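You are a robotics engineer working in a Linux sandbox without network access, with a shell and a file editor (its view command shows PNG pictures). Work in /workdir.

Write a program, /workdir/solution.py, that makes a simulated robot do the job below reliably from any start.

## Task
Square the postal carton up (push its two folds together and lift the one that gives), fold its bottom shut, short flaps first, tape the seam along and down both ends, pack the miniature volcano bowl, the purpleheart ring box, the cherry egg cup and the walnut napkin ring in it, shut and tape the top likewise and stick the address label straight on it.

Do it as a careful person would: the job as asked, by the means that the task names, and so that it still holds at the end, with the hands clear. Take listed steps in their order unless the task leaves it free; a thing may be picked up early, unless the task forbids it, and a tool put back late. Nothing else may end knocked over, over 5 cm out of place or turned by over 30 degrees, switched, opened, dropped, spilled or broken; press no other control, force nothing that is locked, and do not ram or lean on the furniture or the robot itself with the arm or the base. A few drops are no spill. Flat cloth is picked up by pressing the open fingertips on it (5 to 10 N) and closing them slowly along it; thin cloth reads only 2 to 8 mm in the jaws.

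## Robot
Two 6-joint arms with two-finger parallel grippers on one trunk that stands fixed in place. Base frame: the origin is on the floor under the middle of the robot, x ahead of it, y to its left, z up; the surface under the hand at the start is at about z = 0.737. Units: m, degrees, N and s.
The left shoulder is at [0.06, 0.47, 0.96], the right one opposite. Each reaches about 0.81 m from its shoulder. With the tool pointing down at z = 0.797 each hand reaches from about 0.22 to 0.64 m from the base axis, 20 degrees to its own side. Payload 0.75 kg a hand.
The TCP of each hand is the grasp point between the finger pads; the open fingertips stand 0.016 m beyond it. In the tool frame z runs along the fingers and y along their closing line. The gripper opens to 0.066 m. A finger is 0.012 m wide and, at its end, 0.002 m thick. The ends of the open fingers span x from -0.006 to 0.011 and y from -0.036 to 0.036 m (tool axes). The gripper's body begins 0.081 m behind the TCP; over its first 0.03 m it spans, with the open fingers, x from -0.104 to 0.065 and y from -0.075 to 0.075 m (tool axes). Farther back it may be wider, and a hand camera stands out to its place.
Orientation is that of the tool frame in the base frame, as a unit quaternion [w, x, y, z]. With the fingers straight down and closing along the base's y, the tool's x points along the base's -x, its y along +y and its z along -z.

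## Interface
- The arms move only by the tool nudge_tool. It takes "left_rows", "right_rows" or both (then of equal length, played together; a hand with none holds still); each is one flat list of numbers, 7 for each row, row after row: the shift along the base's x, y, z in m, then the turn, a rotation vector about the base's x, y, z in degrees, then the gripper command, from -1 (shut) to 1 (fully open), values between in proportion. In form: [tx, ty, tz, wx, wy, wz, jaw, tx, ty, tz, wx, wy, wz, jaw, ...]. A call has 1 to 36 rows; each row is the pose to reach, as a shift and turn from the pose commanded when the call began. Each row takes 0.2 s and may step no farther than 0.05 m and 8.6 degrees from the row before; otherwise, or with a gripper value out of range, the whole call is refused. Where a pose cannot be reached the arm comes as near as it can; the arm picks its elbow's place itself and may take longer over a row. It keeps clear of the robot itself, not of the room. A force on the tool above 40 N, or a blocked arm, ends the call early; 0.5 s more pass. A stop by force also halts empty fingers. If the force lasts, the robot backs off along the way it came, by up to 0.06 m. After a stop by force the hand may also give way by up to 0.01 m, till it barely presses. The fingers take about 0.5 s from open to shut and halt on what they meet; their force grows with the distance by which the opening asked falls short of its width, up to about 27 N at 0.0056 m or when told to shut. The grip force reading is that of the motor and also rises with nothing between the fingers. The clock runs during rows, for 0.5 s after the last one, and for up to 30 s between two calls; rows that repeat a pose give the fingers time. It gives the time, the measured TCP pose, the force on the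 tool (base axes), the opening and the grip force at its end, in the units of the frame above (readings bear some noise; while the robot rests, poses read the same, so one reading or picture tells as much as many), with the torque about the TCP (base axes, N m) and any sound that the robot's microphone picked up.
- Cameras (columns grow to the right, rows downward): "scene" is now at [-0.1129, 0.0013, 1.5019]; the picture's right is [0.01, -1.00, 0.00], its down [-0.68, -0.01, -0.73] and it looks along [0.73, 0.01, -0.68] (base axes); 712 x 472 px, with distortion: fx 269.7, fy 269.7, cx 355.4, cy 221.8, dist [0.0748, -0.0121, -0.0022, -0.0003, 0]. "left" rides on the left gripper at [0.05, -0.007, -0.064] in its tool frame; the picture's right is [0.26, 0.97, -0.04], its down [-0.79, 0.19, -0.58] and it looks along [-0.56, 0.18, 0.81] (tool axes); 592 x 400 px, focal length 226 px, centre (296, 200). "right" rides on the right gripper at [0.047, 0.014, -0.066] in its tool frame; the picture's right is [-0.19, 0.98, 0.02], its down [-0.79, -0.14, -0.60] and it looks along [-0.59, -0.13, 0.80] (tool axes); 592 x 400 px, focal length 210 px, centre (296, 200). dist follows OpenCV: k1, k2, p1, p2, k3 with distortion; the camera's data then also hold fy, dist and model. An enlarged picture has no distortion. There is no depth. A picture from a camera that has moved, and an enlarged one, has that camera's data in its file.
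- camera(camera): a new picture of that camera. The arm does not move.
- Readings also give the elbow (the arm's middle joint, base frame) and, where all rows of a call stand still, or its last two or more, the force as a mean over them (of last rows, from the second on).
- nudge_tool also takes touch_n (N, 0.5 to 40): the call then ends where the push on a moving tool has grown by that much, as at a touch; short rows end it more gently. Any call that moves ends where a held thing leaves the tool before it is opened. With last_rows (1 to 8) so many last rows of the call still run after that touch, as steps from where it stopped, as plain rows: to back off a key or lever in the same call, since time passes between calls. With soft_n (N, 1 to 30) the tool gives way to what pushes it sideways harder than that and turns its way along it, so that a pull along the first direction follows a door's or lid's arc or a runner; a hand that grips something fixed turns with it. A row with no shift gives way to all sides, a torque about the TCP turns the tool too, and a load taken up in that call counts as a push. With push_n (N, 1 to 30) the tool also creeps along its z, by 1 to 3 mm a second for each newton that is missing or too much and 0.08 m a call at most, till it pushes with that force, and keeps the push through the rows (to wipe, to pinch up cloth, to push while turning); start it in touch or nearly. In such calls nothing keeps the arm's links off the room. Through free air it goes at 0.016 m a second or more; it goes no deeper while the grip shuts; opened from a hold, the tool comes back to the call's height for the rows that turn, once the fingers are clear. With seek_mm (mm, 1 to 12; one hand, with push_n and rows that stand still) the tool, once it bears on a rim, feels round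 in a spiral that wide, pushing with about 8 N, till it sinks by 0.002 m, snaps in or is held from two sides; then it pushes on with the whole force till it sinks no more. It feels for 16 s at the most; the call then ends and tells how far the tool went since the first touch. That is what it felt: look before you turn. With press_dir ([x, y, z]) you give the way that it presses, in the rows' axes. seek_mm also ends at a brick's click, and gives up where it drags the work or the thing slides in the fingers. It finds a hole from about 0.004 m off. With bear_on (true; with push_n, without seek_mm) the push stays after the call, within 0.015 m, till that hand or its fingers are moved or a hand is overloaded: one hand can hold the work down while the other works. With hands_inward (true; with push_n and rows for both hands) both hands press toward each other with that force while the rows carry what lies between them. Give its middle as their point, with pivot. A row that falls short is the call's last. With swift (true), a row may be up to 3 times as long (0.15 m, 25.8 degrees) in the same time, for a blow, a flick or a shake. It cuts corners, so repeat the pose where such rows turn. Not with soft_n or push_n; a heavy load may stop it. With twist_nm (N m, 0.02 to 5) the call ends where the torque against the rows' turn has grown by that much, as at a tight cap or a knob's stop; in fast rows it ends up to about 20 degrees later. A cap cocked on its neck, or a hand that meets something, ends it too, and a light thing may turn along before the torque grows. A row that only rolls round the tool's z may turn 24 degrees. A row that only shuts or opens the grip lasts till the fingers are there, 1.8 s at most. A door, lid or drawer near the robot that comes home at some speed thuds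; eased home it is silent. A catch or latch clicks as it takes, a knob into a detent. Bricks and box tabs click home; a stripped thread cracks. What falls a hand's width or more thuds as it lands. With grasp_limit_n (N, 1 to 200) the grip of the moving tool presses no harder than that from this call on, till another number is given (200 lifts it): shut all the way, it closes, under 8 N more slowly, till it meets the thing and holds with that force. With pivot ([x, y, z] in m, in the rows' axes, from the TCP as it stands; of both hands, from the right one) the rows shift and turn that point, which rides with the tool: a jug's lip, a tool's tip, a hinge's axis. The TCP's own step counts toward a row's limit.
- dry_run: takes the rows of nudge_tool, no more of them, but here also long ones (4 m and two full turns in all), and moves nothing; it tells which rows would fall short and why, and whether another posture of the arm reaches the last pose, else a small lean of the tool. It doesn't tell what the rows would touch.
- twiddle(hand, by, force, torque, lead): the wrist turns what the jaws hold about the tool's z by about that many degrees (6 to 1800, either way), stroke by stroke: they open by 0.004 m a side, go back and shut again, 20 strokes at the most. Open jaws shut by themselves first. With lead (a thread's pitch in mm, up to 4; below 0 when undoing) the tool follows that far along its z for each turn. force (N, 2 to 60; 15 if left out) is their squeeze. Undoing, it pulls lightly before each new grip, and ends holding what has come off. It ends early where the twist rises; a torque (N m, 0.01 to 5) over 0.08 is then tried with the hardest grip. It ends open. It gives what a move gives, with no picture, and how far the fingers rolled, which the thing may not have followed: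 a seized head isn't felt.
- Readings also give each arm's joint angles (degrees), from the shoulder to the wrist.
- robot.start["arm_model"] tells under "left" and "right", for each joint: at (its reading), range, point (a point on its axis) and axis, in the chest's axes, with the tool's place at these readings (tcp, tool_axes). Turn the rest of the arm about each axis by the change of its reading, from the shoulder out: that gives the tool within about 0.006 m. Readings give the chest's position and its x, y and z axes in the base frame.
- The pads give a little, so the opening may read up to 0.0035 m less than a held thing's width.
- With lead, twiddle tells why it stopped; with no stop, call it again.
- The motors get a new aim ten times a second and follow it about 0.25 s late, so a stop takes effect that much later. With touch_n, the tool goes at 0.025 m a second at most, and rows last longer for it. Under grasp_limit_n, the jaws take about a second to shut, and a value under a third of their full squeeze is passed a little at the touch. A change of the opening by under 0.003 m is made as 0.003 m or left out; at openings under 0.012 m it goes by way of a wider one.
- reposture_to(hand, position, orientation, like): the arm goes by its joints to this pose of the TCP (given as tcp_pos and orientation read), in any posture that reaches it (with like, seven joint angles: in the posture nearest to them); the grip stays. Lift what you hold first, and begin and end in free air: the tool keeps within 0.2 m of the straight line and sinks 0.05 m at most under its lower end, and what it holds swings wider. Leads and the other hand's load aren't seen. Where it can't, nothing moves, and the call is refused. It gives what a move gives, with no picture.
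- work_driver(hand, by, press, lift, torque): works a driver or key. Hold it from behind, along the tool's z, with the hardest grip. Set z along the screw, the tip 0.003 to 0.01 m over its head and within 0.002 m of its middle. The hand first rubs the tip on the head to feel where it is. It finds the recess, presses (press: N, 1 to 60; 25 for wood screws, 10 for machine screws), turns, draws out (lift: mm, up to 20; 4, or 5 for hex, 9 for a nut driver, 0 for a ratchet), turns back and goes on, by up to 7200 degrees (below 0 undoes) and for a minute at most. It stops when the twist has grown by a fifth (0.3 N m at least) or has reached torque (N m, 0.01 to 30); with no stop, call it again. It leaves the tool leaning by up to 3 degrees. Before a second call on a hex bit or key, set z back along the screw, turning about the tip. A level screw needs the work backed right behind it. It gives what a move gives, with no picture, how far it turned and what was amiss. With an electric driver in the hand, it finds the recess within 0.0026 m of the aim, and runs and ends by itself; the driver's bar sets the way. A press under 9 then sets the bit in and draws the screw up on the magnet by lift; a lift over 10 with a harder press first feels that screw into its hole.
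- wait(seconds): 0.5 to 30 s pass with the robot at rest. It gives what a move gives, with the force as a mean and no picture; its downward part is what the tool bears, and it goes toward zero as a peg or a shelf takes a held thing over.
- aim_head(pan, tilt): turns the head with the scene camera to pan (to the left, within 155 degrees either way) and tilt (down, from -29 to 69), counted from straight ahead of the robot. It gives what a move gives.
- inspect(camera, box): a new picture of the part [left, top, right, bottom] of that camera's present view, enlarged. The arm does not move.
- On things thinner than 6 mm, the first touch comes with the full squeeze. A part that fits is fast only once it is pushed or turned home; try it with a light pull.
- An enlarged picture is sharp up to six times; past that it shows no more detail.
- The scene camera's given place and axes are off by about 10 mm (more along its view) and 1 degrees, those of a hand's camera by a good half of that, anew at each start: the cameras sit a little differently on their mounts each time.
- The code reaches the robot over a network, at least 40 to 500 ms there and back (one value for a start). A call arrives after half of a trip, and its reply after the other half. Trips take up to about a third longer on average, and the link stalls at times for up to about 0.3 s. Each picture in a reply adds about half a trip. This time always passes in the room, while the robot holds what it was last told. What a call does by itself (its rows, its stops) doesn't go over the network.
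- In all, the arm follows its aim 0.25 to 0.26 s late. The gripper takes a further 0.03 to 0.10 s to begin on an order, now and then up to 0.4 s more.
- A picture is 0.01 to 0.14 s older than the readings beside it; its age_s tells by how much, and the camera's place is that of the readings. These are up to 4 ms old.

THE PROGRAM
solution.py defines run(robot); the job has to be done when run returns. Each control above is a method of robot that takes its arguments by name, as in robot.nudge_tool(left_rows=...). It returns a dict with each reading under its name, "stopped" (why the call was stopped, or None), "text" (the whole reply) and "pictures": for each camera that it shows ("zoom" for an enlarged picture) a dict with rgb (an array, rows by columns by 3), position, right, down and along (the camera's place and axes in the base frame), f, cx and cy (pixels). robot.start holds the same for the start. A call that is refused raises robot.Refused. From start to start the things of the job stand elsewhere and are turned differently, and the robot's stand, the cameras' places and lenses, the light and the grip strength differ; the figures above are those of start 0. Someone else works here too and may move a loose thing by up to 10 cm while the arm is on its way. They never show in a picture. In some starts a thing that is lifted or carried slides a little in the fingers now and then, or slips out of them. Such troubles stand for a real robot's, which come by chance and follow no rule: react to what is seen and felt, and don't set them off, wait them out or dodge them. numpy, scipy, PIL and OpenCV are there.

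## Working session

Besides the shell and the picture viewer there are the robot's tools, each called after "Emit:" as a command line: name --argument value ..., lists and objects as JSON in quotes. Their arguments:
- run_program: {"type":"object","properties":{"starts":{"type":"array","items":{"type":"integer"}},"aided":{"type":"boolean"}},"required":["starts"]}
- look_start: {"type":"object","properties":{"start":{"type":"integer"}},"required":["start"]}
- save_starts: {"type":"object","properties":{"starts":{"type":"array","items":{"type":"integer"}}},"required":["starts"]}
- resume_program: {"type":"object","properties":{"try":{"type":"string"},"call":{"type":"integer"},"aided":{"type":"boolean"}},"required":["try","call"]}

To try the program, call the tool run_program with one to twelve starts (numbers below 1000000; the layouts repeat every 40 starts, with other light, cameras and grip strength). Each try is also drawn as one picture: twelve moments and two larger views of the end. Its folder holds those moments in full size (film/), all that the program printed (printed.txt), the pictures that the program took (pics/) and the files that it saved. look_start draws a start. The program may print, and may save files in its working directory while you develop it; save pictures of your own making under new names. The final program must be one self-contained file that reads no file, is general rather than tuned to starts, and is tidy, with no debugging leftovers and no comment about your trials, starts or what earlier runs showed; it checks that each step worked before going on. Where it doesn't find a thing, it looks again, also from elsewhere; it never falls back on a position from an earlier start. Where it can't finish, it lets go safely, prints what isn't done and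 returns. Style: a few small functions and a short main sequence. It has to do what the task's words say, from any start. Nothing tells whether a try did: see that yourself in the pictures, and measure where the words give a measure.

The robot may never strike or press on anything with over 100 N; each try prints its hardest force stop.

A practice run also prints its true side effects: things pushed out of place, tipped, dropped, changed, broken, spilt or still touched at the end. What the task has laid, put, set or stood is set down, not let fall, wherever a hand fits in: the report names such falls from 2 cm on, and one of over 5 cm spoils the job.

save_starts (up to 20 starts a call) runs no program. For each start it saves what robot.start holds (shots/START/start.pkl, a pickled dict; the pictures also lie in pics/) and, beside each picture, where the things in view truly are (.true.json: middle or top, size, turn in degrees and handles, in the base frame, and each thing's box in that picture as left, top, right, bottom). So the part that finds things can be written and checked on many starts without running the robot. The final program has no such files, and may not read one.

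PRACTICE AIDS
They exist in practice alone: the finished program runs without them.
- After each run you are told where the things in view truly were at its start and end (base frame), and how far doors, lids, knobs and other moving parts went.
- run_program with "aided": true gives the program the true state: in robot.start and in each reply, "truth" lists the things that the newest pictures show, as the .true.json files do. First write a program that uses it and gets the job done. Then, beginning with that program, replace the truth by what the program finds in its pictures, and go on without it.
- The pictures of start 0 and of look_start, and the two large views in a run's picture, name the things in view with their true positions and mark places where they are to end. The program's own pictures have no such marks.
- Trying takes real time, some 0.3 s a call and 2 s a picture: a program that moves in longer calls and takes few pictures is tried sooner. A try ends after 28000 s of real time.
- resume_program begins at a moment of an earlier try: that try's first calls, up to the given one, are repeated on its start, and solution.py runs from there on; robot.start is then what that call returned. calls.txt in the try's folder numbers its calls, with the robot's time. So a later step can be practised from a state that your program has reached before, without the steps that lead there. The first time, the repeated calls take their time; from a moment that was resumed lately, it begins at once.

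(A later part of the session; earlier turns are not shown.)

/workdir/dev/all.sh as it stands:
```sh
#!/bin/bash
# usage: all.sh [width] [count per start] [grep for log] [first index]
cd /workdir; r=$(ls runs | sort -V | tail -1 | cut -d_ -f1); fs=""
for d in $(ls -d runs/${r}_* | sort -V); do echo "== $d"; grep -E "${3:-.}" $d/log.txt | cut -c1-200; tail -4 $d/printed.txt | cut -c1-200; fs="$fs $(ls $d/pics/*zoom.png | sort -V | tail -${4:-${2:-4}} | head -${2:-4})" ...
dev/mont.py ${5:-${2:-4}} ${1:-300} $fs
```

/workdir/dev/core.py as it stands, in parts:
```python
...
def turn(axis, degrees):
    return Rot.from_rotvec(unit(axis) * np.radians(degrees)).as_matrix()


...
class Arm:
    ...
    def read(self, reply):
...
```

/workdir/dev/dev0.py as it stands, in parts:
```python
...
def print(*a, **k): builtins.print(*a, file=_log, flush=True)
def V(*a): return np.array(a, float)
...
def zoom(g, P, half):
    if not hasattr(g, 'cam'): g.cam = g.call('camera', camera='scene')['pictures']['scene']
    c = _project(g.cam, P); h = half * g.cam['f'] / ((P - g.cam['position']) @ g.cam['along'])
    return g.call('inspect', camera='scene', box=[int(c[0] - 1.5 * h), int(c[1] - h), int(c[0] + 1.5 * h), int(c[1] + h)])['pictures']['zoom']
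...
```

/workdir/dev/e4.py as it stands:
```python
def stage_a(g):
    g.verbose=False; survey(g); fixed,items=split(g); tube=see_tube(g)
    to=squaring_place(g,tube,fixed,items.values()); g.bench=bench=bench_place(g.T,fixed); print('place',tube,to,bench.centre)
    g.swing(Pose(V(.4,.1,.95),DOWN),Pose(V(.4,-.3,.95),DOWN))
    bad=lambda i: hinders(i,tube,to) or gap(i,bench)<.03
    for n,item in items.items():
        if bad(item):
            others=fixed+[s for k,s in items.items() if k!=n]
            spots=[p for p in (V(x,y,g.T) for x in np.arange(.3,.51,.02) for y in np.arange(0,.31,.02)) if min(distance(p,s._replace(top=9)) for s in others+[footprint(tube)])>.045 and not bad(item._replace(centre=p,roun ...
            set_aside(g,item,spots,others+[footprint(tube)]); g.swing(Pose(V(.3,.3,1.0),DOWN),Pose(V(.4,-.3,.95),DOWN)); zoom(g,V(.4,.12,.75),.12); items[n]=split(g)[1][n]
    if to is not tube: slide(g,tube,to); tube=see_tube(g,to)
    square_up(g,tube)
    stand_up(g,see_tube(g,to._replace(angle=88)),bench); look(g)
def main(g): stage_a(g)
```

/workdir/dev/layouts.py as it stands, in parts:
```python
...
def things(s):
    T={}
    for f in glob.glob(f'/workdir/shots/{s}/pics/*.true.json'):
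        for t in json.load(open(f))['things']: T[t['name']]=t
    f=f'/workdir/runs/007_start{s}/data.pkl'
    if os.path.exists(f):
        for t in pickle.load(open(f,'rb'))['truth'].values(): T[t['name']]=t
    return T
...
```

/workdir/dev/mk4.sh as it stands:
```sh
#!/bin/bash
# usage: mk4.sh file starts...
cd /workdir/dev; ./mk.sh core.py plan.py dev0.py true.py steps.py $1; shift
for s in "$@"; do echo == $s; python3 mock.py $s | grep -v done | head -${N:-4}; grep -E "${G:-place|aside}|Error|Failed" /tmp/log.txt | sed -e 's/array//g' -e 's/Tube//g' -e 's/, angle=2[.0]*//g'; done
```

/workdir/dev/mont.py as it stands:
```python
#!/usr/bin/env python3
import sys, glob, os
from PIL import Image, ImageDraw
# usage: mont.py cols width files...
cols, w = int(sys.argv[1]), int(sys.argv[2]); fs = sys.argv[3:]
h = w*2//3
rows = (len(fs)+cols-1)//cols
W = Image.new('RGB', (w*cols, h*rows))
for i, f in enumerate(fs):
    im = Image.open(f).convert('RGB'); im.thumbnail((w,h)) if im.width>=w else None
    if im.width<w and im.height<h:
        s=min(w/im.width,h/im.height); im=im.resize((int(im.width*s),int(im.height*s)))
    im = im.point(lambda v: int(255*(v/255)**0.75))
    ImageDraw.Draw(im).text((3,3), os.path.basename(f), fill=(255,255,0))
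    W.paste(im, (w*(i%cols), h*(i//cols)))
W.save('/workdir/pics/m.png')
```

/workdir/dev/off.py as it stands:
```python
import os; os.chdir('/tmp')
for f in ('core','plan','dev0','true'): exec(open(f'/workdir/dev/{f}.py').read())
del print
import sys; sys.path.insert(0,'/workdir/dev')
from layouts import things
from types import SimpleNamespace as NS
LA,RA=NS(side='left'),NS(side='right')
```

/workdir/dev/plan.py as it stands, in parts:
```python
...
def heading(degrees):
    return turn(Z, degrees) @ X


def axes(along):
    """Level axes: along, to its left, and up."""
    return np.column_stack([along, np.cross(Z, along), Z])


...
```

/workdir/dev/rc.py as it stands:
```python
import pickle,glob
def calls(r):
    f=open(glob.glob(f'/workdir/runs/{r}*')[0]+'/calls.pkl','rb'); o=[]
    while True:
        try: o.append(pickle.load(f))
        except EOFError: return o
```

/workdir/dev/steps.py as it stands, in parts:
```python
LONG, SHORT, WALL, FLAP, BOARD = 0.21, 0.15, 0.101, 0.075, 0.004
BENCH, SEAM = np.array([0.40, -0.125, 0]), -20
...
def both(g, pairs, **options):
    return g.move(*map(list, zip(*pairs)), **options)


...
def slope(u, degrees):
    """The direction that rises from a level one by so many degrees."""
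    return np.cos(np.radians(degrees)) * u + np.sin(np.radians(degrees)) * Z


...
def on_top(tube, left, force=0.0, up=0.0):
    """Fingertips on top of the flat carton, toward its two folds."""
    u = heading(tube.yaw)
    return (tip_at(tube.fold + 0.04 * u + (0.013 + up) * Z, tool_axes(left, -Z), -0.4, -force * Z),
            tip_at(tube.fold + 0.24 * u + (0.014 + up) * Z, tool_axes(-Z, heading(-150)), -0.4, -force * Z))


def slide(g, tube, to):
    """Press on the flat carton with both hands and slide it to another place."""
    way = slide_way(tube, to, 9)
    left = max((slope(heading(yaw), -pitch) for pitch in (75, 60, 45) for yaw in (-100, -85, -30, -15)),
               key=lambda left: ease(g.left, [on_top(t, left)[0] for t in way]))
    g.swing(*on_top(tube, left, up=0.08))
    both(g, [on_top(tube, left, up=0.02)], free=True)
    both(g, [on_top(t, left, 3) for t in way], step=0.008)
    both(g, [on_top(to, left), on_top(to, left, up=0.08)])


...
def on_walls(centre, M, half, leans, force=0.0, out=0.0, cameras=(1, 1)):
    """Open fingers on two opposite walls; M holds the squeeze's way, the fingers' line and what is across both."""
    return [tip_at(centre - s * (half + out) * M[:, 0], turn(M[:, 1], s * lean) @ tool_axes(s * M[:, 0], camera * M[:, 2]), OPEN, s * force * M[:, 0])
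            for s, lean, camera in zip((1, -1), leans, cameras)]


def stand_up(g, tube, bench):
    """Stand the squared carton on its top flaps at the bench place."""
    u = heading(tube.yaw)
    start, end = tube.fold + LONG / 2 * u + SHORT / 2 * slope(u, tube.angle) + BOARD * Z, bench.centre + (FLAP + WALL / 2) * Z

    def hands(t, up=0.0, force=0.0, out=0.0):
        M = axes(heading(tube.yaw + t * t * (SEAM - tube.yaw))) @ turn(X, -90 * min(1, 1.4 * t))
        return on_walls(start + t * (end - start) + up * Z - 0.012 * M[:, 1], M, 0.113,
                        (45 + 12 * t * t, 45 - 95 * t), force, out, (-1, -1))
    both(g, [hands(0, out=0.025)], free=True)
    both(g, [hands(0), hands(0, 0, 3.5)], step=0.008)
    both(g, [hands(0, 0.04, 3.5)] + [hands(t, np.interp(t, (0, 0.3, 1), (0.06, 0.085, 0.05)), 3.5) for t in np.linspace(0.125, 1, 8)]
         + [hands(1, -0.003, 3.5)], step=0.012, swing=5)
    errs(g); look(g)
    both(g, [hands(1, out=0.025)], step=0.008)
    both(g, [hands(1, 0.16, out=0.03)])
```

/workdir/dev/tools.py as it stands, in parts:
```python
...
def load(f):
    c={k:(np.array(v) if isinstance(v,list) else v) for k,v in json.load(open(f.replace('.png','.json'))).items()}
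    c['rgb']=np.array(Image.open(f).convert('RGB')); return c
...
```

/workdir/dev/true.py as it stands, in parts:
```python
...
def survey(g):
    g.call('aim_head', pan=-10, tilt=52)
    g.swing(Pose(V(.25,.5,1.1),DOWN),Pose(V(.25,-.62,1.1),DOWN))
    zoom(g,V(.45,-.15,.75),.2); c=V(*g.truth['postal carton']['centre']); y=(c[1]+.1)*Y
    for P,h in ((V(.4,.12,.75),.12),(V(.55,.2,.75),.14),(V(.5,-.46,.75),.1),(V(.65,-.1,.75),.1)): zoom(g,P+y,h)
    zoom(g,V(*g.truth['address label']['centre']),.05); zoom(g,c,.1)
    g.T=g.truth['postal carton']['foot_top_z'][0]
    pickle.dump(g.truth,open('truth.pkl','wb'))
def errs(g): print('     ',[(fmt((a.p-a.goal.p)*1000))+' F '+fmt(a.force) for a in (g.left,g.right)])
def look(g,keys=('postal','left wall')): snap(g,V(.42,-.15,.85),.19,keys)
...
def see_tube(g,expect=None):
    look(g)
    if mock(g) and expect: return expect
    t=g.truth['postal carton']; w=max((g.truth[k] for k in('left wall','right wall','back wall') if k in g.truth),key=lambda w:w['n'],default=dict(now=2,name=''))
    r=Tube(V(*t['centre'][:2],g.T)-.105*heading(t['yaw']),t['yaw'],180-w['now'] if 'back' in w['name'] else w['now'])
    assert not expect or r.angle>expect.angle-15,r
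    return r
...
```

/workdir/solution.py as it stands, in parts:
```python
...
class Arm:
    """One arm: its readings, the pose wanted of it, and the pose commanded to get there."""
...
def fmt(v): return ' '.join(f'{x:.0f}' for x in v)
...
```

View /workdir/pics/m.png

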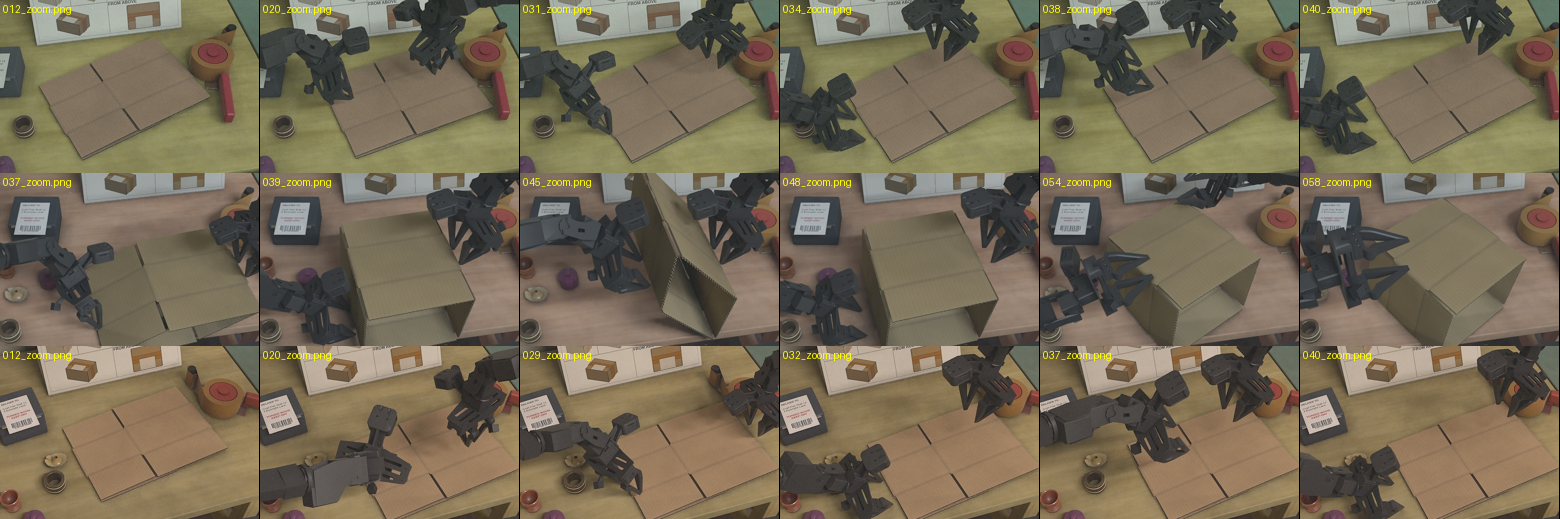

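```bash
cd /workdir/dev; python3 - <<'E'
s=open('true.py').read()
s=s.replace("    zoom(g,V(*g.truth['address label']","    for P in (V(.56,-.42,.77),V(.56,-.5,.77),V(.5,-.38,.77),V(.45,-.46,.77)):\n        if 'tape gun' not in g.truth: zoom(g,P+y,.05)\n    zoom(g,V(*g.truth['address label']")
s=s.replace("[-500:]","[-200:]")
open('true.py','w').write(s)
E
cat > e5.py <<'E'
def main(g):
    tube=see_tube(g); bench=g.bench
    u = heading(tube.yaw)
    start, end = tube.fold + LONG / 2 * u + SHORT / 2 * slope(u, tube.angle) + BOARD * Z, bench.centre + (FLAP + WALL / 2) * Z

    def hands(t, up=0.0, force=0.0, out=0.0):
        M = axes(heading(tube.yaw + t * t * (SEAM - tube.yaw))) @ turn(X, -90 * min(1, 1.4 * t))
        return on_walls(start + t * (end - start) + up * Z - 0.012 * M[:, 1], M, 0.113,
                        (45 + 12 * t * t, 45 - 95 * t), force, out, (-1, -1))
    for P in (hands(0, out=0.025),hands(0,0,3.5),hands(0,.04,3.5),hands(.125,.07,3.5),hands(.25,.08,3.5),hands(.375,.08,3.5),hands(.5,.08,3.5),hands(.625,.08,3.5)):
        both(g,[P],step=.01); errs(g); look(g)
E
./res.py 048_start4 36; ./mk.sh core.py plan.py dev0.py st.py true.py steps.py e5.py; python3 -c "
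import pickle
for s in (1,7): print('tape gun' in pickle.load(open(f'/workdir/runs/048_start{s}/truth.pkl','rb')))"
```

```text
/workdir/runs/048_start4 36
False
False
```

Emit:
resume_program --try "048_start4" --call 36 --aided true

```text
start 4: the program ran to its end; ended at 109 s after 18 calls; force stops 0; side effects: none; picture: runs/049_start4/film.png
truly, at the start (base frame, m): postal carton middle [0.36, -0.157, 0.742], turned -87.0 degrees; miniature volcano bowl middle [0.427, 0.125, 0.752], turned -98.0 degrees; postal carton inside top [0.316, -0.159, 0.819], turned -87.0 degrees; purpleheart ring box middle [0.455, 0.048, 0.762], turned -19.0 degrees; cherry egg cup middle [0.503, 0.149, 0.759], turned 61.0 degrees; walnut napkin ring middle [0.312, -0.008, 0.757], turned 141.0 degrees; address label middle [0.61, 0.07, 0.816], turned -100.0 degrees; jaw screw middle [0.39, 0.246, 0.775], turned -177.0 degrees; jaw screw middle [0.436, 0.248, 0.775], turned -177.0 degrees; jaw screw middle [0.482, 0.251, 0.775], turned -177.0 degrees; screw rack middle [0.482, 0.251, 0.759], turned -87.0 degrees; jaw screw middle [0.528, 0.254, 0.775], turned -177.0 degrees; postal carton left bottom flap middle [0.274, -0.132, 0.749], turned to 0.0 degrees (shut 90.0, open 0.0); red hex key middle [0.581, 0.257, 0.798], turned -87.0 degrees; postal carton left wall middle [0.358, -0.127, 0.749], turned to 2.0 degrees (shut 90.0, open 0.0); postal carton front bottom flap middle [0.271, -0.162, 0.742], turned to 0.0 degrees (shut 90.0, open 0.0)
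truly, at the end (base frame, m): postal carton middle [0.361, -0.15, 0.742], turned -85.0 degrees; miniature volcano bowl middle [0.427, 0.125, 0.752], turned -98.0 degrees; purpleheart ring box middle [0.455, 0.048, 0.762], turned -19.0 degrees; cherry egg cup middle [0.503, 0.149, 0.759], turned 61.0 degrees; walnut napkin ring middle [0.324, 0.14, 0.757], turned 141.0 degrees; address label middle [0.61, 0.07, 0.816], turned -100.0 degrees; postal carton back top flap middle [0.45, -0.147, 0.896], turned to 0.0 degrees (shut 90.0, open 0.0); postal carton left wall middle [0.352, -0.046, 0.819], turned to 88.5 degrees (shut 90.0, open 0.0); postal carton right top flap middle [0.455, -0.251, 0.819], turned to -0.0 degrees (shut 90.0, open 0.0); postal carton back wall middle [0.362, -0.154, 0.896], turned to 91.5 degrees (shut 90.0, open 0.0); postal carton left bottom flap middle [0.268, -0.053, 0.819], turned to -0.0 degrees (shut 90.0, open 0.0); postal carton back bottom flap middle [0.273, -0.162, 0.896], turned to 0.0 degrees (shut 90.0, open 0.0); postal carton left top flap middle [0.437, -0.039, 0.819], turned to -0.0 degrees (shut 90.0, open 0.0); postal carton right wall middle [0.371, -0.259, 0.819], turned to 88.5 degrees (shut 90.0, open 0.0); postal carton right bottom flap middle [0.286, -0.266, 0.819], turned to -0.0 degrees (shut 90.0, open 0.0); postal carton front top flap middle [0.45, -0.143, 0.743], turned to 0.4 degrees (shut 90.0, open 0.0)
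truly, parts that move: postal carton left bottom flap turns from 90 (shut) to 0 (open) degrees: 0 at the start, 0 to 0 on the way, -0 at the end; postal carton left wall turns from 90 (shut) to 0 (open) degrees: 2 at the start, 2 to 135 on the way, 88.5 at the end; postal carton front bottom flap turns from 90 (shut) to 0 (open) degrees: 0 at the start, 0 to 0 on the way, 0 at the end; postal carton back wall turns from 90 (shut) to 0 (open) degrees: 178 at the start, 45 to 178 on the way, 91.5 at the end; postal carton back top flap turns from 90 (shut) to 0 (open) degrees: 0 at the start, 0 to 0 on the way, 0 at the end; postal carton back bottom flap turns from 90 (shut) to 0 (open) degrees: 0 at the start, 0 to 0 on the way, 0 at the end; postal carton front top flap turns from 90 (shut) to 0 (open) degrees: 0 at the start, 0 to 0.4 on the way, 0.4 at the end; postal carton left top flap turns from 90 (shut) to 0 (open) degrees: 0 at the start, 0 to 0 on the way, -0 at the end
```

```bash
cd /workdir; dev/all.sh 380 8 . 8 4
```

```text
== runs/049_start4
  T 38 lw:86 postal carton [0.361, -0.152, 0.742] yaw -85.0 tilt 0
[39] l tip 339 -20 820 err 2 1 0 rot 0 -0 0 F 2 -2 -3 gap 66.0 q 52 33 101 75 23 -99
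[39] r tip 363 -296 821 err 1 -0 1 rot 0 -1 -0 F 1 0 2 gap 66.0 q 4 18 129 62 54 -139
      ['2 1 0 F 2 -2 -3', '1 -0 1 F 1 0 2']
  T 40 lw:86 postal carton [0.361, -0.152, 0.742] yaw -85.0 tilt 0
[41] l tip 335 -49 822 err -4 -3 2 rot -0 0 -0 F -4 5 2 gap 66.0 q 54 36 95 68 23 -89
[41] r tip 356 -267 821 err -4 4 1 rot 1 -0 0 F -1 -2 2 gap 66.0 q 9 19 129 65 52 -137
      ['-4 -3 2 F -4 5 2', '-4 4 1 F -1 -2 2']
  T 42 lw:86 postal carton [0.361, -0.151, 0.742] yaw -85.0 tilt 0
[43] l tip 335 -49 860 err -5 -3 -0 rot -0 0 -0 F 0 1 -3 gap 66.0 q 54 31 94 59 25 -79
[43] r tip 356 -266 859 err -3 5 -1 rot 0 0 0 F -1 -1 -4 gap 66.0 q 9 12 128 60 55 -129
      ['-5 -3 -0 F 0 1 -3', '-3 5 -1 F -1 -1 -4']
  T 44 lw:87 postal carton [0.361, -0.15, 0.742] yaw -85.0 tilt 0
[45] l tip 340 -44 901 err -3 -2 2 rot -0 -0 -0 F -5 5 1 gap 66.0 q 50 31 87 55 43 -64
[45] r tip 363 -261 900 err -4 6 1 rot 0 -0 0 F -5 0 1 gap 66.0 q 5 18 118 60 75 -116
      ['-3 -2 2 F -5 5 1', '-4 6 1 F -5 0 1']
  T 46 lw:88 postal carton [0.361, -0.15, 0.742] yaw -85.0 tilt 0
[47] l tip 341 -42 918 err -2 -2 0 rot -0 -0 -0 F -4 4 1 gap 66.0 q 46 33 82 60 54 -55
[47] r tip 375 -257 919 err -3 5 1 rot 0 -0 1 F -4 -1 1 gap 66.0 q 3 26 111 65 88 -106
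      ['-2 -2 0 F -4 4 1', '-3 5 1 F -4 -1 1']
  T 48 lw:88 postal carton [0.361, -0.15, 0.742] yaw -85.0 tilt 0
[49] l tip 340 -40 928 err -0 -2 2 rot -0 -1 0 F -3 2 1 gap 66.0 q 44 35 81 69 61 -49
[49] r tip 391 -251 927 err -5 6 1 rot 0 -0 1 F -4 -1 2 gap 66.0 q 3 34 106 71 98 -94
      ['-0 -2 2 F -3 2 1', '-5 6 1 F -4 -1 2']
  T 50 lw:88 postal carton [0.361, -0.15, 0.742] yaw -85.0 tilt 0
[51] l tip 337 -40 936 err 2 -2 2 rot -0 -1 0 F 0 -2 1 gap 66.0 q 42 36 85 82 64 -46
[51] r tip 412 -242 934 err -4 7 0 rot 0 -0 1 F -5 -1 2 gap 66.0 q 3 38 101 78 102 -78
      ['2 -2 2 F 0 -2 1', '-4 7 0 F -5 -1 2']
  T 52 lw:88 postal carton [0.361, -0.15, 0.742] yaw -85.0 tilt 0
[53] l tip 331 -41 941 err 4 -0 0 rot -0 -1 0 F 2 -1 2 gap 66.0 q 42 37 93 99 66 -48
[53] r tip 435 -229 941 err -6 7 1 rot 0 -0 1 F -5 -2 3 gap 66.0 q 5 40 97 82 101 -59
      ['4 -0 0 F 2 -1 2', '-6 7 1 F -5 -2 3']
  T 54 lw:88 postal carton [0.361, -0.15, 0.742] yaw -85.0 tilt 0
```

View /workdir/pics/m.png

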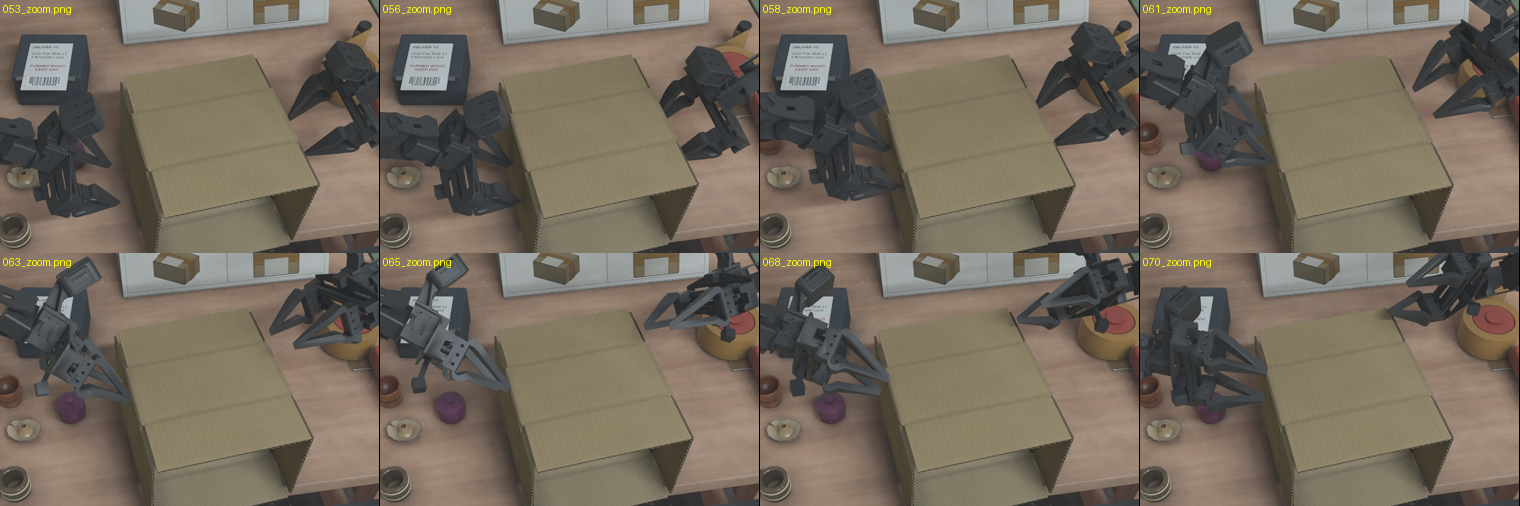

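```bash
cd /workdir/dev; python3 - <<'E'
s=open('steps.py').read()
s=s.replace("M, 0.113,","M, 0.11,").replace("hands(0, 0, 3.5)","hands(0, 0, 7)").replace("hands(0, 0.04, 3.5)","hands(0, 0.04, 7)").replace("0.05)), 3.5)","0.05)), 7)").replace("-0.003, 3.5)","-0.003, 7)")
s=s.replace("on_top(t, left, 3)","on_top(t, left, 4)")
open('steps.py','w').write(s)
E
G=place ./mk4.sh e4.py 1
```

```text
== 1
place (fold=([0.4398, 0.0323, 0.742 ]), yaw=-71.0) (fold=([0.3687, 0.06  , 0.742 ]), yaw=-80) [ 0.4   -0.125  0.742]
```

Emit:
run_program --starts '[1,7,26]' --aided true

```text
start 1: the program ran to its end; ended at 64 s after 39 calls; force stops 3, the hardest at 47 N; side effects: the hand isn't clear of pk ring; picture: runs/050_start1/film.png
truly, at the start (base frame, m): postal carton middle [0.474, -0.067, 0.744], turned -71.0 degrees; miniature volcano bowl middle [0.301, 0.241, 0.752], turned -43.0 degrees; postal carton inside top [0.432, -0.081, 0.821], turned -71.0 degrees; purpleheart ring box middle [0.323, 0.156, 0.764], turned -64.0 degrees; cherry egg cup middle [0.391, 0.23, 0.762], turned -84.0 degrees; walnut napkin ring middle [0.425, 0.111, 0.758], turned -93.0 degrees; address label middle [0.564, 0.174, 0.818], turned -98.0 degrees; postal carton left bottom flap middle [0.384, -0.066, 0.751], turned to 0.0 degrees (shut 90.0, open 0.0); postal carton front bottom flap middle [0.39, -0.096, 0.744], turned to 0.0 degrees (shut 90.0, open 0.0); postal carton left wall middle [0.464, -0.038, 0.751], turned to 2.0 degrees (shut 90.0, open 0.0); postal carton back bottom flap middle [0.44, -0.237, 0.753], turned to 0.0 degrees (shut 90.0, open 0.0); jaw screw middle [0.352, 0.354, 0.776], turned 170.0 degrees; jaw screw middle [0.397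, 0.346, 0.776], turned 170.0 degrees; postal carton back wall middle [0.523, -0.208, 0.753], turned to 178.0 degrees (shut 90.0, open 0.0); postal carton left top flap middle [0.544, -0.01, 0.751], turned to 0.0 degrees (shut 90.0, open 0.0); red hex key middle [0.541, 0.32, 0.799], turned -100.0 degrees
truly, at the end (base frame, m): postal carton middle [0.46, -0.116, 0.744], turned -76.0 degrees; miniature volcano bowl middle [0.301, 0.241, 0.752], turned -43.0 degrees; postal carton inside top [0.417, -0.127, 0.821], turned -76.0 degrees; purpleheart ring box middle [0.323, 0.156, 0.764], turned -64.0 degrees; cherry egg cup middle [0.391, 0.23, 0.762], turned -84.0 degrees; walnut napkin ring middle [0.425, 0.111, 0.758], turned -93.0 degrees; address label middle [0.564, 0.174, 0.818], turned -98.0 degrees; postal carton left wall middle [0.453, -0.087, 0.751], turned to 2.0 degrees (shut 90.0, open 0.0); postal carton left bottom flap middle [0.371, -0.108, 0.751], turned to 0.0 degrees (shut 90.0, open 0.0); postal carton back wall middle [0.497, -0.262, 0.753], turned to 178.0 degrees (shut 90.0, open 0.0); postal carton front bottom flap middle [0.374, -0.138, 0.744], turned to 0.0 degrees (shut 90.0, open 0.0); postal carton left top flap middle [0.535, -0.066, 0.751], turned to 0.0 degrees (shut 90.0, open 0.0); postal carton back bottom flap middle [0.411, -0.283, 0.753], turned to 0.4 degrees (shut 90.0, open 0.0); postal carton back top flap middle [0.584, -0.24, 0.753], turned to 0.0 degrees (shut 90.0, open 0.0); postal carton right bottom flap middle [0.423, -0.312, 0.747], turned to -0.0 degrees (shut 90.0, open 0.0); postal carton front top flap middle [0.547, -0.094, 0.744], turned to 0.0 degrees (shut 90.0, open 0.0)
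truly, parts that move: postal carton left bottom flap turns from 90 (shut) to 0 (open) degrees: 0 at the start, 0 to 0 on the way, 0 at the end; postal carton front bottom flap turns from 90 (shut) to 0 (open) degrees: 0 at the start, 0 to 0 on the way, 0 at the end; postal carton left wall turns from 90 (shut) to 0 (open) degrees: 2 at the start, 2 to 2 on the way, 2 at the end; postal carton back bottom flap turns from 90 (shut) to 0 (open) degrees: 0 at the start, 0 to 0.4 on the way, 0.4 at the end; postal carton back wall turns from 90 (shut) to 0 (open) degrees: 178 at the start, 178 to 178 on the way, 178 at the end; postal carton left top flap turns from 90 (shut) to 0 (open) degrees: 0 at the start, 0 to 0 on the way, 0 at the end; postal carton right bottom flap turns from 90 (shut) to 0 (open) degrees: -0 at the start, -0 to -0 on the way, -0 at the end; postal carton back top flap turns from 90 (shut) to 0 (open) degrees: 0 at the start, 0 to 0 on the way, 0 at the end

start 7: the program ran to its end; ended at 72 s after 33 calls; force stops 0; side effects: pk carton left bottom is still touched; picture: runs/050_start7/film.png
truly, at the start (base frame, m): postal carton middle [0.473, -0.124, 0.737], turned -75.0 degrees; miniature volcano bowl middle [0.461, 0.034, 0.746], turned -83.0 degrees; postal carton inside top [0.43, -0.135, 0.814], turned -75.0 degrees; purpleheart ring box middle [0.295, 0.096, 0.756], turned -143.0 degrees; cherry egg cup middle [0.355, 0.146, 0.755], turned -115.0 degrees; walnut napkin ring middle [0.392, 0.043, 0.751], turned 124.0 degrees; address label middle [0.576, 0.11, 0.81], turned -76.0 degrees; jaw screw middle [0.359, 0.239, 0.769], turned -163.0 degrees; postal carton front bottom flap middle [0.387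, -0.146, 0.737], turned to 0.0 degrees (shut 90.0, open 0.0); postal carton back bottom flap middle [0.426, -0.291, 0.746], turned to 0.0 degrees (shut 90.0, open 0.0); postal carton left bottom flap middle [0.384, -0.116, 0.743], turned to 0.0 degrees (shut 90.0, open 0.0); jaw screw middle [0.403, 0.252, 0.769], turned -163.0 degrees; jaw screw middle [0.446, 0.266, 0.769], turned -163.0 degrees; postal carton back wall middle [0.512, -0.268, 0.746], turned to 178.0 degrees (shut 90.0, open 0.0); postal carton left wall middle [0.466, -0.094, 0.743], turned to 2.0 degrees (shut 90.0, open 0.0); screw rack middle [0.446, 0.266, 0.754], turned -73.0 degrees
truly, at the end (base frame, m): postal carton middle [0.393, -0.121, 0.737], turned -81.0 degrees; miniature volcano bowl middle [0.461, 0.034, 0.746], turned -83.0 degrees; postal carton inside top [0.349, -0.129, 0.814], turned -81.0 degrees; purpleheart ring box middle [0.295, 0.096, 0.756], turned -143.0 degrees; cherry egg cup middle [0.355, 0.146, 0.755], turned -115.0 degrees; walnut napkin ring middle [0.392, 0.043, 0.751], turned 124.0 degrees; address label middle [0.576, 0.11, 0.81], turned -76.0 degrees; postal carton left wall middle [0.388, -0.092, 0.743], turned to 2.0 degrees (shut 90.0, open 0.0); postal carton left bottom flap middle [0.304, -0.105, 0.743], turned to 0.3 degrees (shut 90.0, open 0.0); postal carton front bottom flap middle [0.305, -0.136, 0.737], turned to -0.0 degrees (shut 90.0, open 0.0); postal carton left top flap middle [0.472, -0.078, 0.743], turned to 0.0 degrees (shut 90.0, open 0.0); postal carton back wall middle [0.418, -0.269, 0.746], turned to 178.0 degrees (shut 90.0, open 0.0); postal carton front top flap middle [0.481, -0.107, 0.737], turned to 0.0 degrees (shut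 90.0, open 0.0); postal carton right top flap middle [0.506, -0.285, 0.74], turned to 0.3 degrees (shut 90.0, open 0.0); postal carton back top flap middle [0.505, -0.255, 0.746], turned to 0.0 degrees (shut 90.0, open 0.0); postal carton back bottom flap middle [0.33, -0.284, 0.746], turned to 0.0 degrees (shut 90.0, open 0.0)
truly, parts that move: postal carton front bottom flap turns from 90 (shut) to 0 (open) degrees: 0 at the start, 0 to 0 on the way, -0 at the end; postal carton back bottom flap turns from 90 (shut) to 0 (open) degrees: 0 at the start, 0 to 0 on the way, 0 at the end; postal carton left bottom flap turns from 90 (shut) to 0 (open) degrees: 0 at the start, 0 to 0.4 on the way, 0.3 at the end; postal carton back wall turns from 90 (shut) to 0 (open) degrees: 178 at the start, 178 to 178 on the way, 178 at the end; postal carton left wall turns from 90 (shut) to 0 (open) degrees: 2 at the start, 2 to 2 on the way, 2 at the end; postal carton right bottom flap turns from 90 (shut) to 0 (open) degrees: -0 at the start, -0 to -0 on the way, -0 at the end; postal carton back top flap turns from 90 (shut) to 0 (open) degrees: 0 at the start, 0 to 0 on the way, 0 at the end; postal carton left top flap turns from 90 (shut) to 0 (open) degrees: 0 at the start, 0 to 0 on the way, 0 at the end

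start 26: the program ran to its end; ended at 117 s after 57 calls; force stops 0; side effects: pk carton left bottom is still touched; pk carton hangs over the edge; picture: runs/050_start26/film.png
truly, at the start (base frame, m): postal carton middle [0.372, -0.2, 0.743], turned -97.0 degrees; miniature volcano bowl middle [0.455, -0.019, 0.752], turned 62.0 degrees; postal carton inside top [0.328, -0.194, 0.82], turned -97.0 degrees; purpleheart ring box middle [0.402, 0.1, 0.762], turned -109.0 degrees; cherry egg cup middle [0.306, 0.032, 0.762], turned -10.0 degrees; walnut napkin ring middle [0.34, 0.105, 0.757], turned -75.0 degrees; address label middle [0.58, 0.0, 0.816], turned -122.0 degrees; postal carton left wall middle [0.376, -0.17, 0.749], turned to 2.0 degrees (shut 90.0, open 0.0); postal carton left top flap middle [0.46, -0.181, 0.749], turned to 0.0 degrees (shut 90.0, open 0.0); postal carton front top flap middle [0.46, -0.211, 0.743], turned to 0.0 degrees (shut 90.0, open 0.0); jaw screw middle [0.409, 0.218, 0.775], turned 155.0 degrees; postal carton back wall middle [0.353, -0.348, 0.752], turned to 178.0 degrees (shut 90.0, open 0.0); postal carton back top flap middle [0.441, -0.36, 0.752], turned to 0.0 degrees (shut 90.0, open 0.0); postal carton left bottom flap middle [0.292, -0.159, 0.749], turned to 0.0 degrees (shut 90.0, open 0.0); postal carton front bottom flap middle [0.284, -0.188, 0.743], turned to 0.0 degrees (shut 90.0, open 0.0); red hex key middle [0.583, 0.137, 0.798], turned -115.0 degrees
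truly, at the end (base frame, m): postal carton middle [0.297, -0.039, 0.743], turned -36.0 degrees; miniature volcano bowl middle [0.447, 0.069, 0.752], turned 32.0 degrees; postal carton inside top [0.271, -0.075, 0.82], turned -36.0 degrees; purpleheart ring box middle [0.402, 0.1, 0.762], turned -109.0 degrees; cherry egg cup middle [0.302, 0.177, 0.762], turned -11.0 degrees; walnut napkin ring middle [0.336, 0.121, 0.757], turned -88.0 degrees; address label middle [0.58, 0.0, 0.816], turned -122.0 degrees; postal carton back wall middle [0.399, -0.112, 0.829], turned to 147.0 degrees (shut 90.0, open 0.0); postal carton left wall middle [0.262, -0.013, 0.787], turned to 33.0 degrees (shut 90.0, open 0.0); postal carton back bottom flap middle [0.347, -0.184, 0.829], turned to 0.0 degrees (shut 90.0, open 0.0); postal carton left bottom flap middle [0.213, -0.083, 0.786], turned to 1.9 degrees (shut 90.0, open 0.0); postal carton back top flap middle [0.451, -0.04, 0.829], turned to 0.1 degrees (shut 90.0, open 0.0); postal carton right wall middle [0.434, -0.137, 0.784], turned to 33.0 degrees (shut 90.0, open 0.0); postal carton left top flap middle [0.312, 0.056, 0.787], turned to 0.0 degrees (shut 90.0, open 0.0); postal carton right top flap middle [0.484, -0.068, 0.784], turned to -0.0 degrees (shut 90.0, open 0.0); postal carton right bottom flap middle [0.385, -0.206, 0.784], turned to -0.0 degrees (shut 90.0, open 0.0)
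truly, parts that move: postal carton left wall turns from 90 (shut) to 0 (open) degrees: 2 at the start, 2 to 135 on the way, 33 at the end; postal carton left top flap turns from 90 (shut) to 0 (open) degrees: 0 at the start, 0 to 0 on the way, 0 at the end; postal carton front top flap turns from 90 (shut) to 0 (open) degrees: 0 at the start, 0 to 0.2 on the way, 0.1 at the end; postal carton back wall turns from 90 (shut) to 0 (open) degrees: 178 at the start, 45 to 178 on the way, 147 at the end; postal carton back top flap turns from 90 (shut) to 0 (open) degrees: 0 at the start, 0 to 0.1 on the way, 0.1 at the end; postal carton left bottom flap turns from 90 (shut) to 0 (open) degrees: 0 at the start, 0 to 1.9 on the way, 1.9 at the end; postal carton front bottom flap turns from 90 (shut) to 0 (open) degrees: 0 at the start, 0 to 0 on the way, -0 at the end; postal carton back bottom flap turns from 90 (shut) to 0 (open) degrees: 0 at the start, 0 to 0 on the way, 0 at the end
```

```bash
cd /workdir; dev/all.sh 220 7 | sed -e 's/array//g' -e 's/Tube//g' -e 's/postal carton//' -e 's/(the readings.*//'
```

```text
== runs/050_start1
  T 15  [0.474, -0.067, 0.744] yaw -71.0 tilt 0
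place (fold=([0.4398, 0.0323, 0.742 ]), yaw=-71.0, angle=2.0) (fold=([ 0.4287, -0.02  ,  0.742 ]), yaw=-80, angle=2.0) [ 0.4   -0.125  0.742]
  T 21 lw:2  [0.464, -0.114, 0.744] yaw -77.0 tilt 0
  ! 23 ['stopped in row 2 (right hand): the force on the tool passed its limit at 40 N 
  ! 26 ['stopped in row 7 (right hand): the force on the tool passed its limit at 47 N 
  ! 29 ['stopped in row 7 (right hand): the force on the tool passed its limit at 46 N 
      ['-0 -0 0 F 2 -3 -0', '0 0 1 F -1 -1 1']
  T 32 lw:2  [0.461, -0.108, 0.748] yaw -77.0 tilt 2
      ['1 -5 6 F 2 -3 -3', '-7 11 -4 F -6 -3 0']
  T 34 lw:2  [0.46, -0.116, 0.744] yaw -76.0 tilt 0
      ['-4 -3 -0 F -5 7 0', '-3 14 1 F -1 0 -0']
  T 37 lw:2  [0.46, -0.116, 0.744] yaw -76.0 tilt 0
  T 39 lw:2  [0.46, -0.116, 0.744] yaw -76.0 tilt 0
17, in see_tube
    assert not expect or r.angle>expect.angle-15,r
           ^^^^^^^^^^^^^^^^^^^^^^^^^^^^^^^^^^^^^
AssertionError: (fold=([ 0.4346, -0.0141,  0.742 ]), yaw=-76.0, angle=2.0)
== runs/050_start7
  T 15  [0.473, -0.124, 0.737] yaw -75.0 tilt 0
place (fold=([ 0.4458, -0.0226,  0.735 ]), yaw=-75.0, angle=2.0) (fold=([ 0.38 , -0.08 ,  0.735]), yaw=-90, angle=2.0) [ 0.4   -0.125  0.735]
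  T 21 lw:2  [0.404, -0.178, 0.737] yaw -80.0 tilt 0
      ['-10 -11 9 F -5 5 2', '-7 28 -4 F -0 1 -4']
  T 26 lw:2  [0.393, -0.139, 0.737] yaw -79.0 tilt 0
      ['-5 -8 14 F -0 0 5', '-3 8 -1 F -5 -2 0']
  T 28 lw:2  [0.398, -0.136, 0.737] yaw -80.0 tilt 0
      ['-5 -2 3 F -4 8 0', '-3 10 -1 F -1 -2 -2']
  T 31 lw:2  [0.398, -0.135, 0.737] yaw -80.0 tilt 0
  T 33 lw:2  [0.393, -0.121, 0.737] yaw -81.0 tilt 0
17, in see_tube
    assert not expect or r.angle>expect.angle-15,r
           ^^^^^^^^^^^^^^^^^^^^^^^^^^^^^^^^^^^^^
AssertionError: (fold=([ 0.3766, -0.0173,  0.735 ]), yaw=-81.0, angle=2.0)
== runs/050_start26
  T 11  [0.372, -0.2, 0.743] yaw -97.0 tilt 0
place (fold=([ 0.3848, -0.0958,  0.741 ]), yaw=-97.0, angle=2.0) (fold=([ 0.38 , -0.08 ,  0.741]), yaw=-90, angle=2.0) [ 0.4   -0.125  0.741]
aside [ 0.455 -0.019  0.741] [0.4588 0.024  0.7642] -0.4191426183915544 0.7
aside [0.306 0.032 0.741] [0.3    0.18   0.7713] 0.7 0.7
  T 37 lw:2  [0.382, -0.186, 0.743] yaw -92.0 tilt 0
      ['-2 -0 1 F -8 18 4', '-1 6 -0 F -1 -7 -1']
  T 42 lw:29  [0.383, -0.181, 0.743] yaw -91.0 tilt 0
      ['0 -0 1 F 1 4 1', '0 5 4 F -5 -4 7']
  T 44 lw:91  [0.385, -0.181, 0.746] yaw -91.0 tilt 2
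      ['2 4 -1 F -6 16 0', '4 -2 3 F 3 -6 -0']
  T 47 lw:135  [0.389, -0.211, 0.826] yaw -90.0 tilt 52
  T 49 lw:83  [0.389, -0.179, 0.743] yaw -91.0 tilt 0
      ['22 5 9 F -2 4 4', '-13 10 -2 F -4 -3 4']
  T 54 lw:33  [0.298, -0.039, 0.743] yaw -36.0 tilt 0
  T 57 lw:33  [0.297, -0.039, 0.743] yaw -36.0 tilt 0
```

View /workdir/pics/m.png

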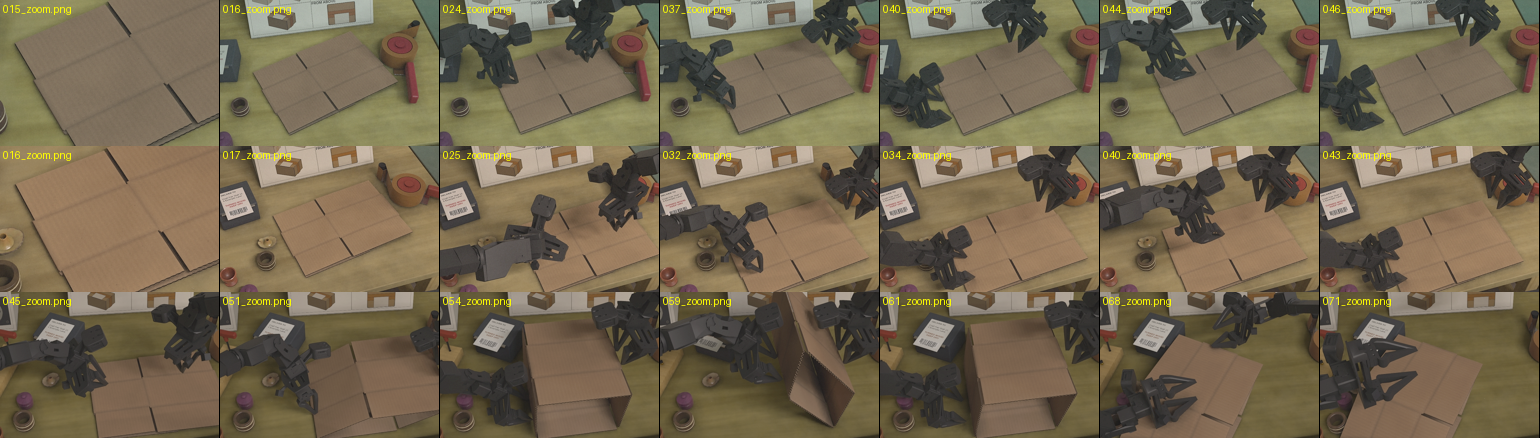

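```bash
cd /workdir/dev; cat > /tmp/a.py <<'E'
exec(open('/workdir/dev/off.py').read()); exec(open('/workdir/dev/steps.py').read())
from rc import calls
for r,T,I in (('050_start7',.735,(22,23,24,25)),('050_start26',.741,(38,39,40,41)),('048_start4',.741,(25,26,27,28))):
  C=calls(r)
  for i in I:
    x=C[i-1][2]; a=Arm('left',x); b=Arm('right',x); low=min((a.tip+s*.033*a.R[:,1] for s in(1,-1)),key=lambda p:p[2])
    print(r,i,C[i-1][0],fmt((low-T*Z)*1000),'F',fmt(a.force),'|',fmt((b.tip-T*Z)*1000),'F',fmt(b.force))
import pickle
for s in (1,2,7): 
    print([ (n,t['box']) for n,t in things(s).items() if 'gun' in n])
E
python3 /tmp/a.py; grep -n "inspect\|zoom" ../runs/007_start1/solution.py | tail -5 | cut -c1-220
```

```text
050_start7 22 nudge_tool 388 -56 81 F 2 -4 -2 | 450 -444 82 F -5 -1 -0
050_start7 23 nudge_tool 385 -58 21 F 0 -1 2 | 449 -444 20 F -0 0 2
050_start7 24 nudge_tool 381 -70 5 F -1 4 2 | 448 -437 1 F -3 -12 12
050_start7 25 nudge_tool 375 -79 12 F -5 5 2 | 439 -389 65 F -0 1 -4
050_start26 38 nudge_tool 386 -63 83 F -7 8 1 | 372 -456 78 F 4 0 -1
050_start26 39 nudge_tool 388 -67 24 F -1 -1 2 | 372 -456 21 F 1 1 2
050_start26 40 nudge_tool 383 -76 3 F 4 0 6 | 371 -447 1 F -1 -7 2
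050_start26 41 nudge_tool 383 -73 3 F -8 18 4 | 373 -424 69 F -1 -7 -1
048_start4 25 nudge_tool 354 -38 83 F -4 6 0 | 376 -429 81 F -1 1 2
048_start4 26 nudge_tool 353 -37 22 F 1 1 2 | 375 -430 21 F 0 0 2
048_start4 27 nudge_tool 350 -46 1 F -4 7 2 | 370 -409 0 F -1 -2 0
048_start4 28 nudge_tool 350 -44 1 F -8 13 2 | 369 -391 67 F 1 -6 -2
155:def zoom(g, P, half):
158:    return g.call('inspect', camera='scene', box=[int(c[0] - 1.5 * h), int(c[1] - h), int(c[0] + 1.5 * h), int(c[1] + h)])['pictures']['zoom']
160:    zoom(g, V(.45,-.13,.83) if P is None else P, half)
176:        r=g.call('inspect',camera='scene',box=box); data.append(dict(pic=r['pictures']['zoom'],pose={a.side:(a.p,a.R,a.gap) for a in (g.left,g.right)}))Traceback (most recent call last):
  File "/tmp/a.py", line 10, in <module>
    print([ (n,t['box']) for n,t in things(s).items() if 'gun' in n])
               ~^^^^^^^
KeyError: 'box'
```

```bash
cd /workdir/dev; cat > /tmp/a.py <<'E'
import sys; sys.path.insert(0,'/workdir/dev')
from rc import calls
for r in ('050_start1','048_start1','050_start26','045_start1'):
  import glob
  C=calls(r); o=[]
  for i,(n,k,x) in enumerate(C):
    t=x.get('truth') or []; t=t['things'] if isinstance(t,dict) else t
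    if t: o.append(f"{i+1}{n[:3]}:{len(t)}{'G' if any('gun' in a['name'] for a in t) else ''}")
  print(r,' '.join(o))
print([ (C[i][1]) for i in (6,7,8)])
E
python3 /tmp/a.py; sed -n 165,185p ../runs/007_start1/solution.py | cut -c1-200
```

```text
050_start1 1aim:16 2nud:15 3cam:16 4ins:16 5ins:16 6ins:16 7ins:16 8ins:16 9ins:16 10ins:16 11ins:16 12ins:16 13ins:16 14ins:16 15ins:16 16nud:16G 17nud:16 18nud:16 19nud:16 20nud:16 21ins:16 22nud:16G 23nud:16G 24rep:16G 25rep:16G 26nud:16G 27rep:16G 28rep:16G 29nud:16G 30rep:16G 31rep:16G 32ins:16G 33nud:16 34ins:16 35nud:16 36wai:16 37ins:16 38nud:16 39ins:16
048_start1 1aim:16 2nud:15 3cam:16 4ins:16 5ins:16 6ins:16 7ins:16 8ins:16 9ins:16 10ins:16 11ins:16 12nud:16G 13nud:16 14nud:16 15nud:16 16nud:16 17ins:16 18nud:16G 19nud:16G 20rep:16G 21rep:16G 22nud:16G 23rep:16G 24rep:16G 25nud:16G 26ins:16G 27nud:16G 28ins:16G 29nud:16G 30wai:16G 31ins:16G 32nud:16G 33ins:16G
050_start26 1aim:16 2nud:13G 3cam:13G 4ins:14G 5ins:13G 6ins:13G 7ins:13G 8ins:13G 9ins:13G 10ins:13G 11ins:14G 12nud:16 13nud:16 14nud:16 15nud:16 16nud:16 17nud:16 18nud:16 19nud:16 20nud:16 21nud:16 22ins:16 23nud:16 24nud:16 25nud:16 26nud:16 27nud:16 28nud:16 29nud:16 30nud:16 31nud:16 32ins:16 33nud:16G 34nud:16G 35nud:16G 36nud:16G 37ins:16 38nud:16G 39nud:16G 40nud:16G 41nud:16G 42ins:16G 43nud:16 44ins:16 45nud:16 46wai:16 47ins:16 48nud:16 49ins:16 50nud:16 51nud:16 52nud:16 53nud:16 54ins:16 55nud:16 56nud:16 57ins:16
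045_start1 1aim:16 2nud:11 3cam:11 4ins:12 5ins:14 6ins:11 7ins:12 8ins:11 9ins:12 10nud:16G 11ins:16G 12nud:16 13nud:16 14nud:16 15rep:16 16rep:16 17nud:16 18rep:16 19rep:16 20ins:16 21nud:16 22rep:16 23rep:16 24nud:16 25nud:16 26nud:16 27ins:16
[{'camera': 'scene', 'box': [257, 181, 454, 312]}, {'camera': 'scene', 'box': [226, 196, 275, 228]}, {'camera': 'scene', 'box': [290, 207, 385, 270]}]
    print('  T',g.n,' '.join(sorted(out)))
def dirv(deg): return V(np.cos(np.radians(deg)),np.sin(np.radians(deg)),0)
def lean(toward,deg): return -Z*np.cos(np.radians(deg))+toward*np.sin(np.radians(deg))
def tip(P,R,jaw=None): return (P-0.016*R[:,2],R,jaw)
import pickle
def run(robot):
    g = Rig(robot); data=[]
    def mv(**k):
        r=g.move(**k)
        data.append(dict(r={a:b for a,b in r.items() if a!='pictures'},aim={a.side:(a.aim_p,a.aim_R) for a in (g.left,g.right)}))
    def pic(box):
        r=g.call('inspect',camera='scene',box=box); data.append(dict(pic=r['pictures']['zoom'],pose={a.side:(a.p,a.R,a.gap) for a in (g.left,g.right)}))
    g.call('aim_head', pan=-10, tilt=52)
    mv(left=[(g.left.p*V(1,1,0)+1.1*Z,DOWN),(V(.25,.5,1.1), DOWN)], right=[(g.right.p*V(1,1,0)+1.1*Z,DOWN),(V(.25,-.62,1.1), DOWN)])
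    pic([200,120,530,340])
    pic([250,160,400,300]); pic([350,160,500,300])
    for x,y,z in ((.33,-.02,.9),(.5,-.02,.9),(.5,-.22,.9),(.33,-.22,.9),(.35,-.1,1.1)):
        mv(left=(V(x,y+.08,z),tool_axes(lean(-Y,35),-X)),right=(V(x,y-.08,z),tool_axes(lean(Y,25),-X)))
        c=project(data[1]['pic'],V(x,y,z)); k=data[1]['pic']
        s=robot.start['pictures']['scene']; c=(c-[k['cx'],k['cy']])*s['f']/k['f']+[s['cx'],s['cy']]
        pic([int(c[0]-75),int(c[1]-50),int(c[0]+75),int(c[1]+50)])
```

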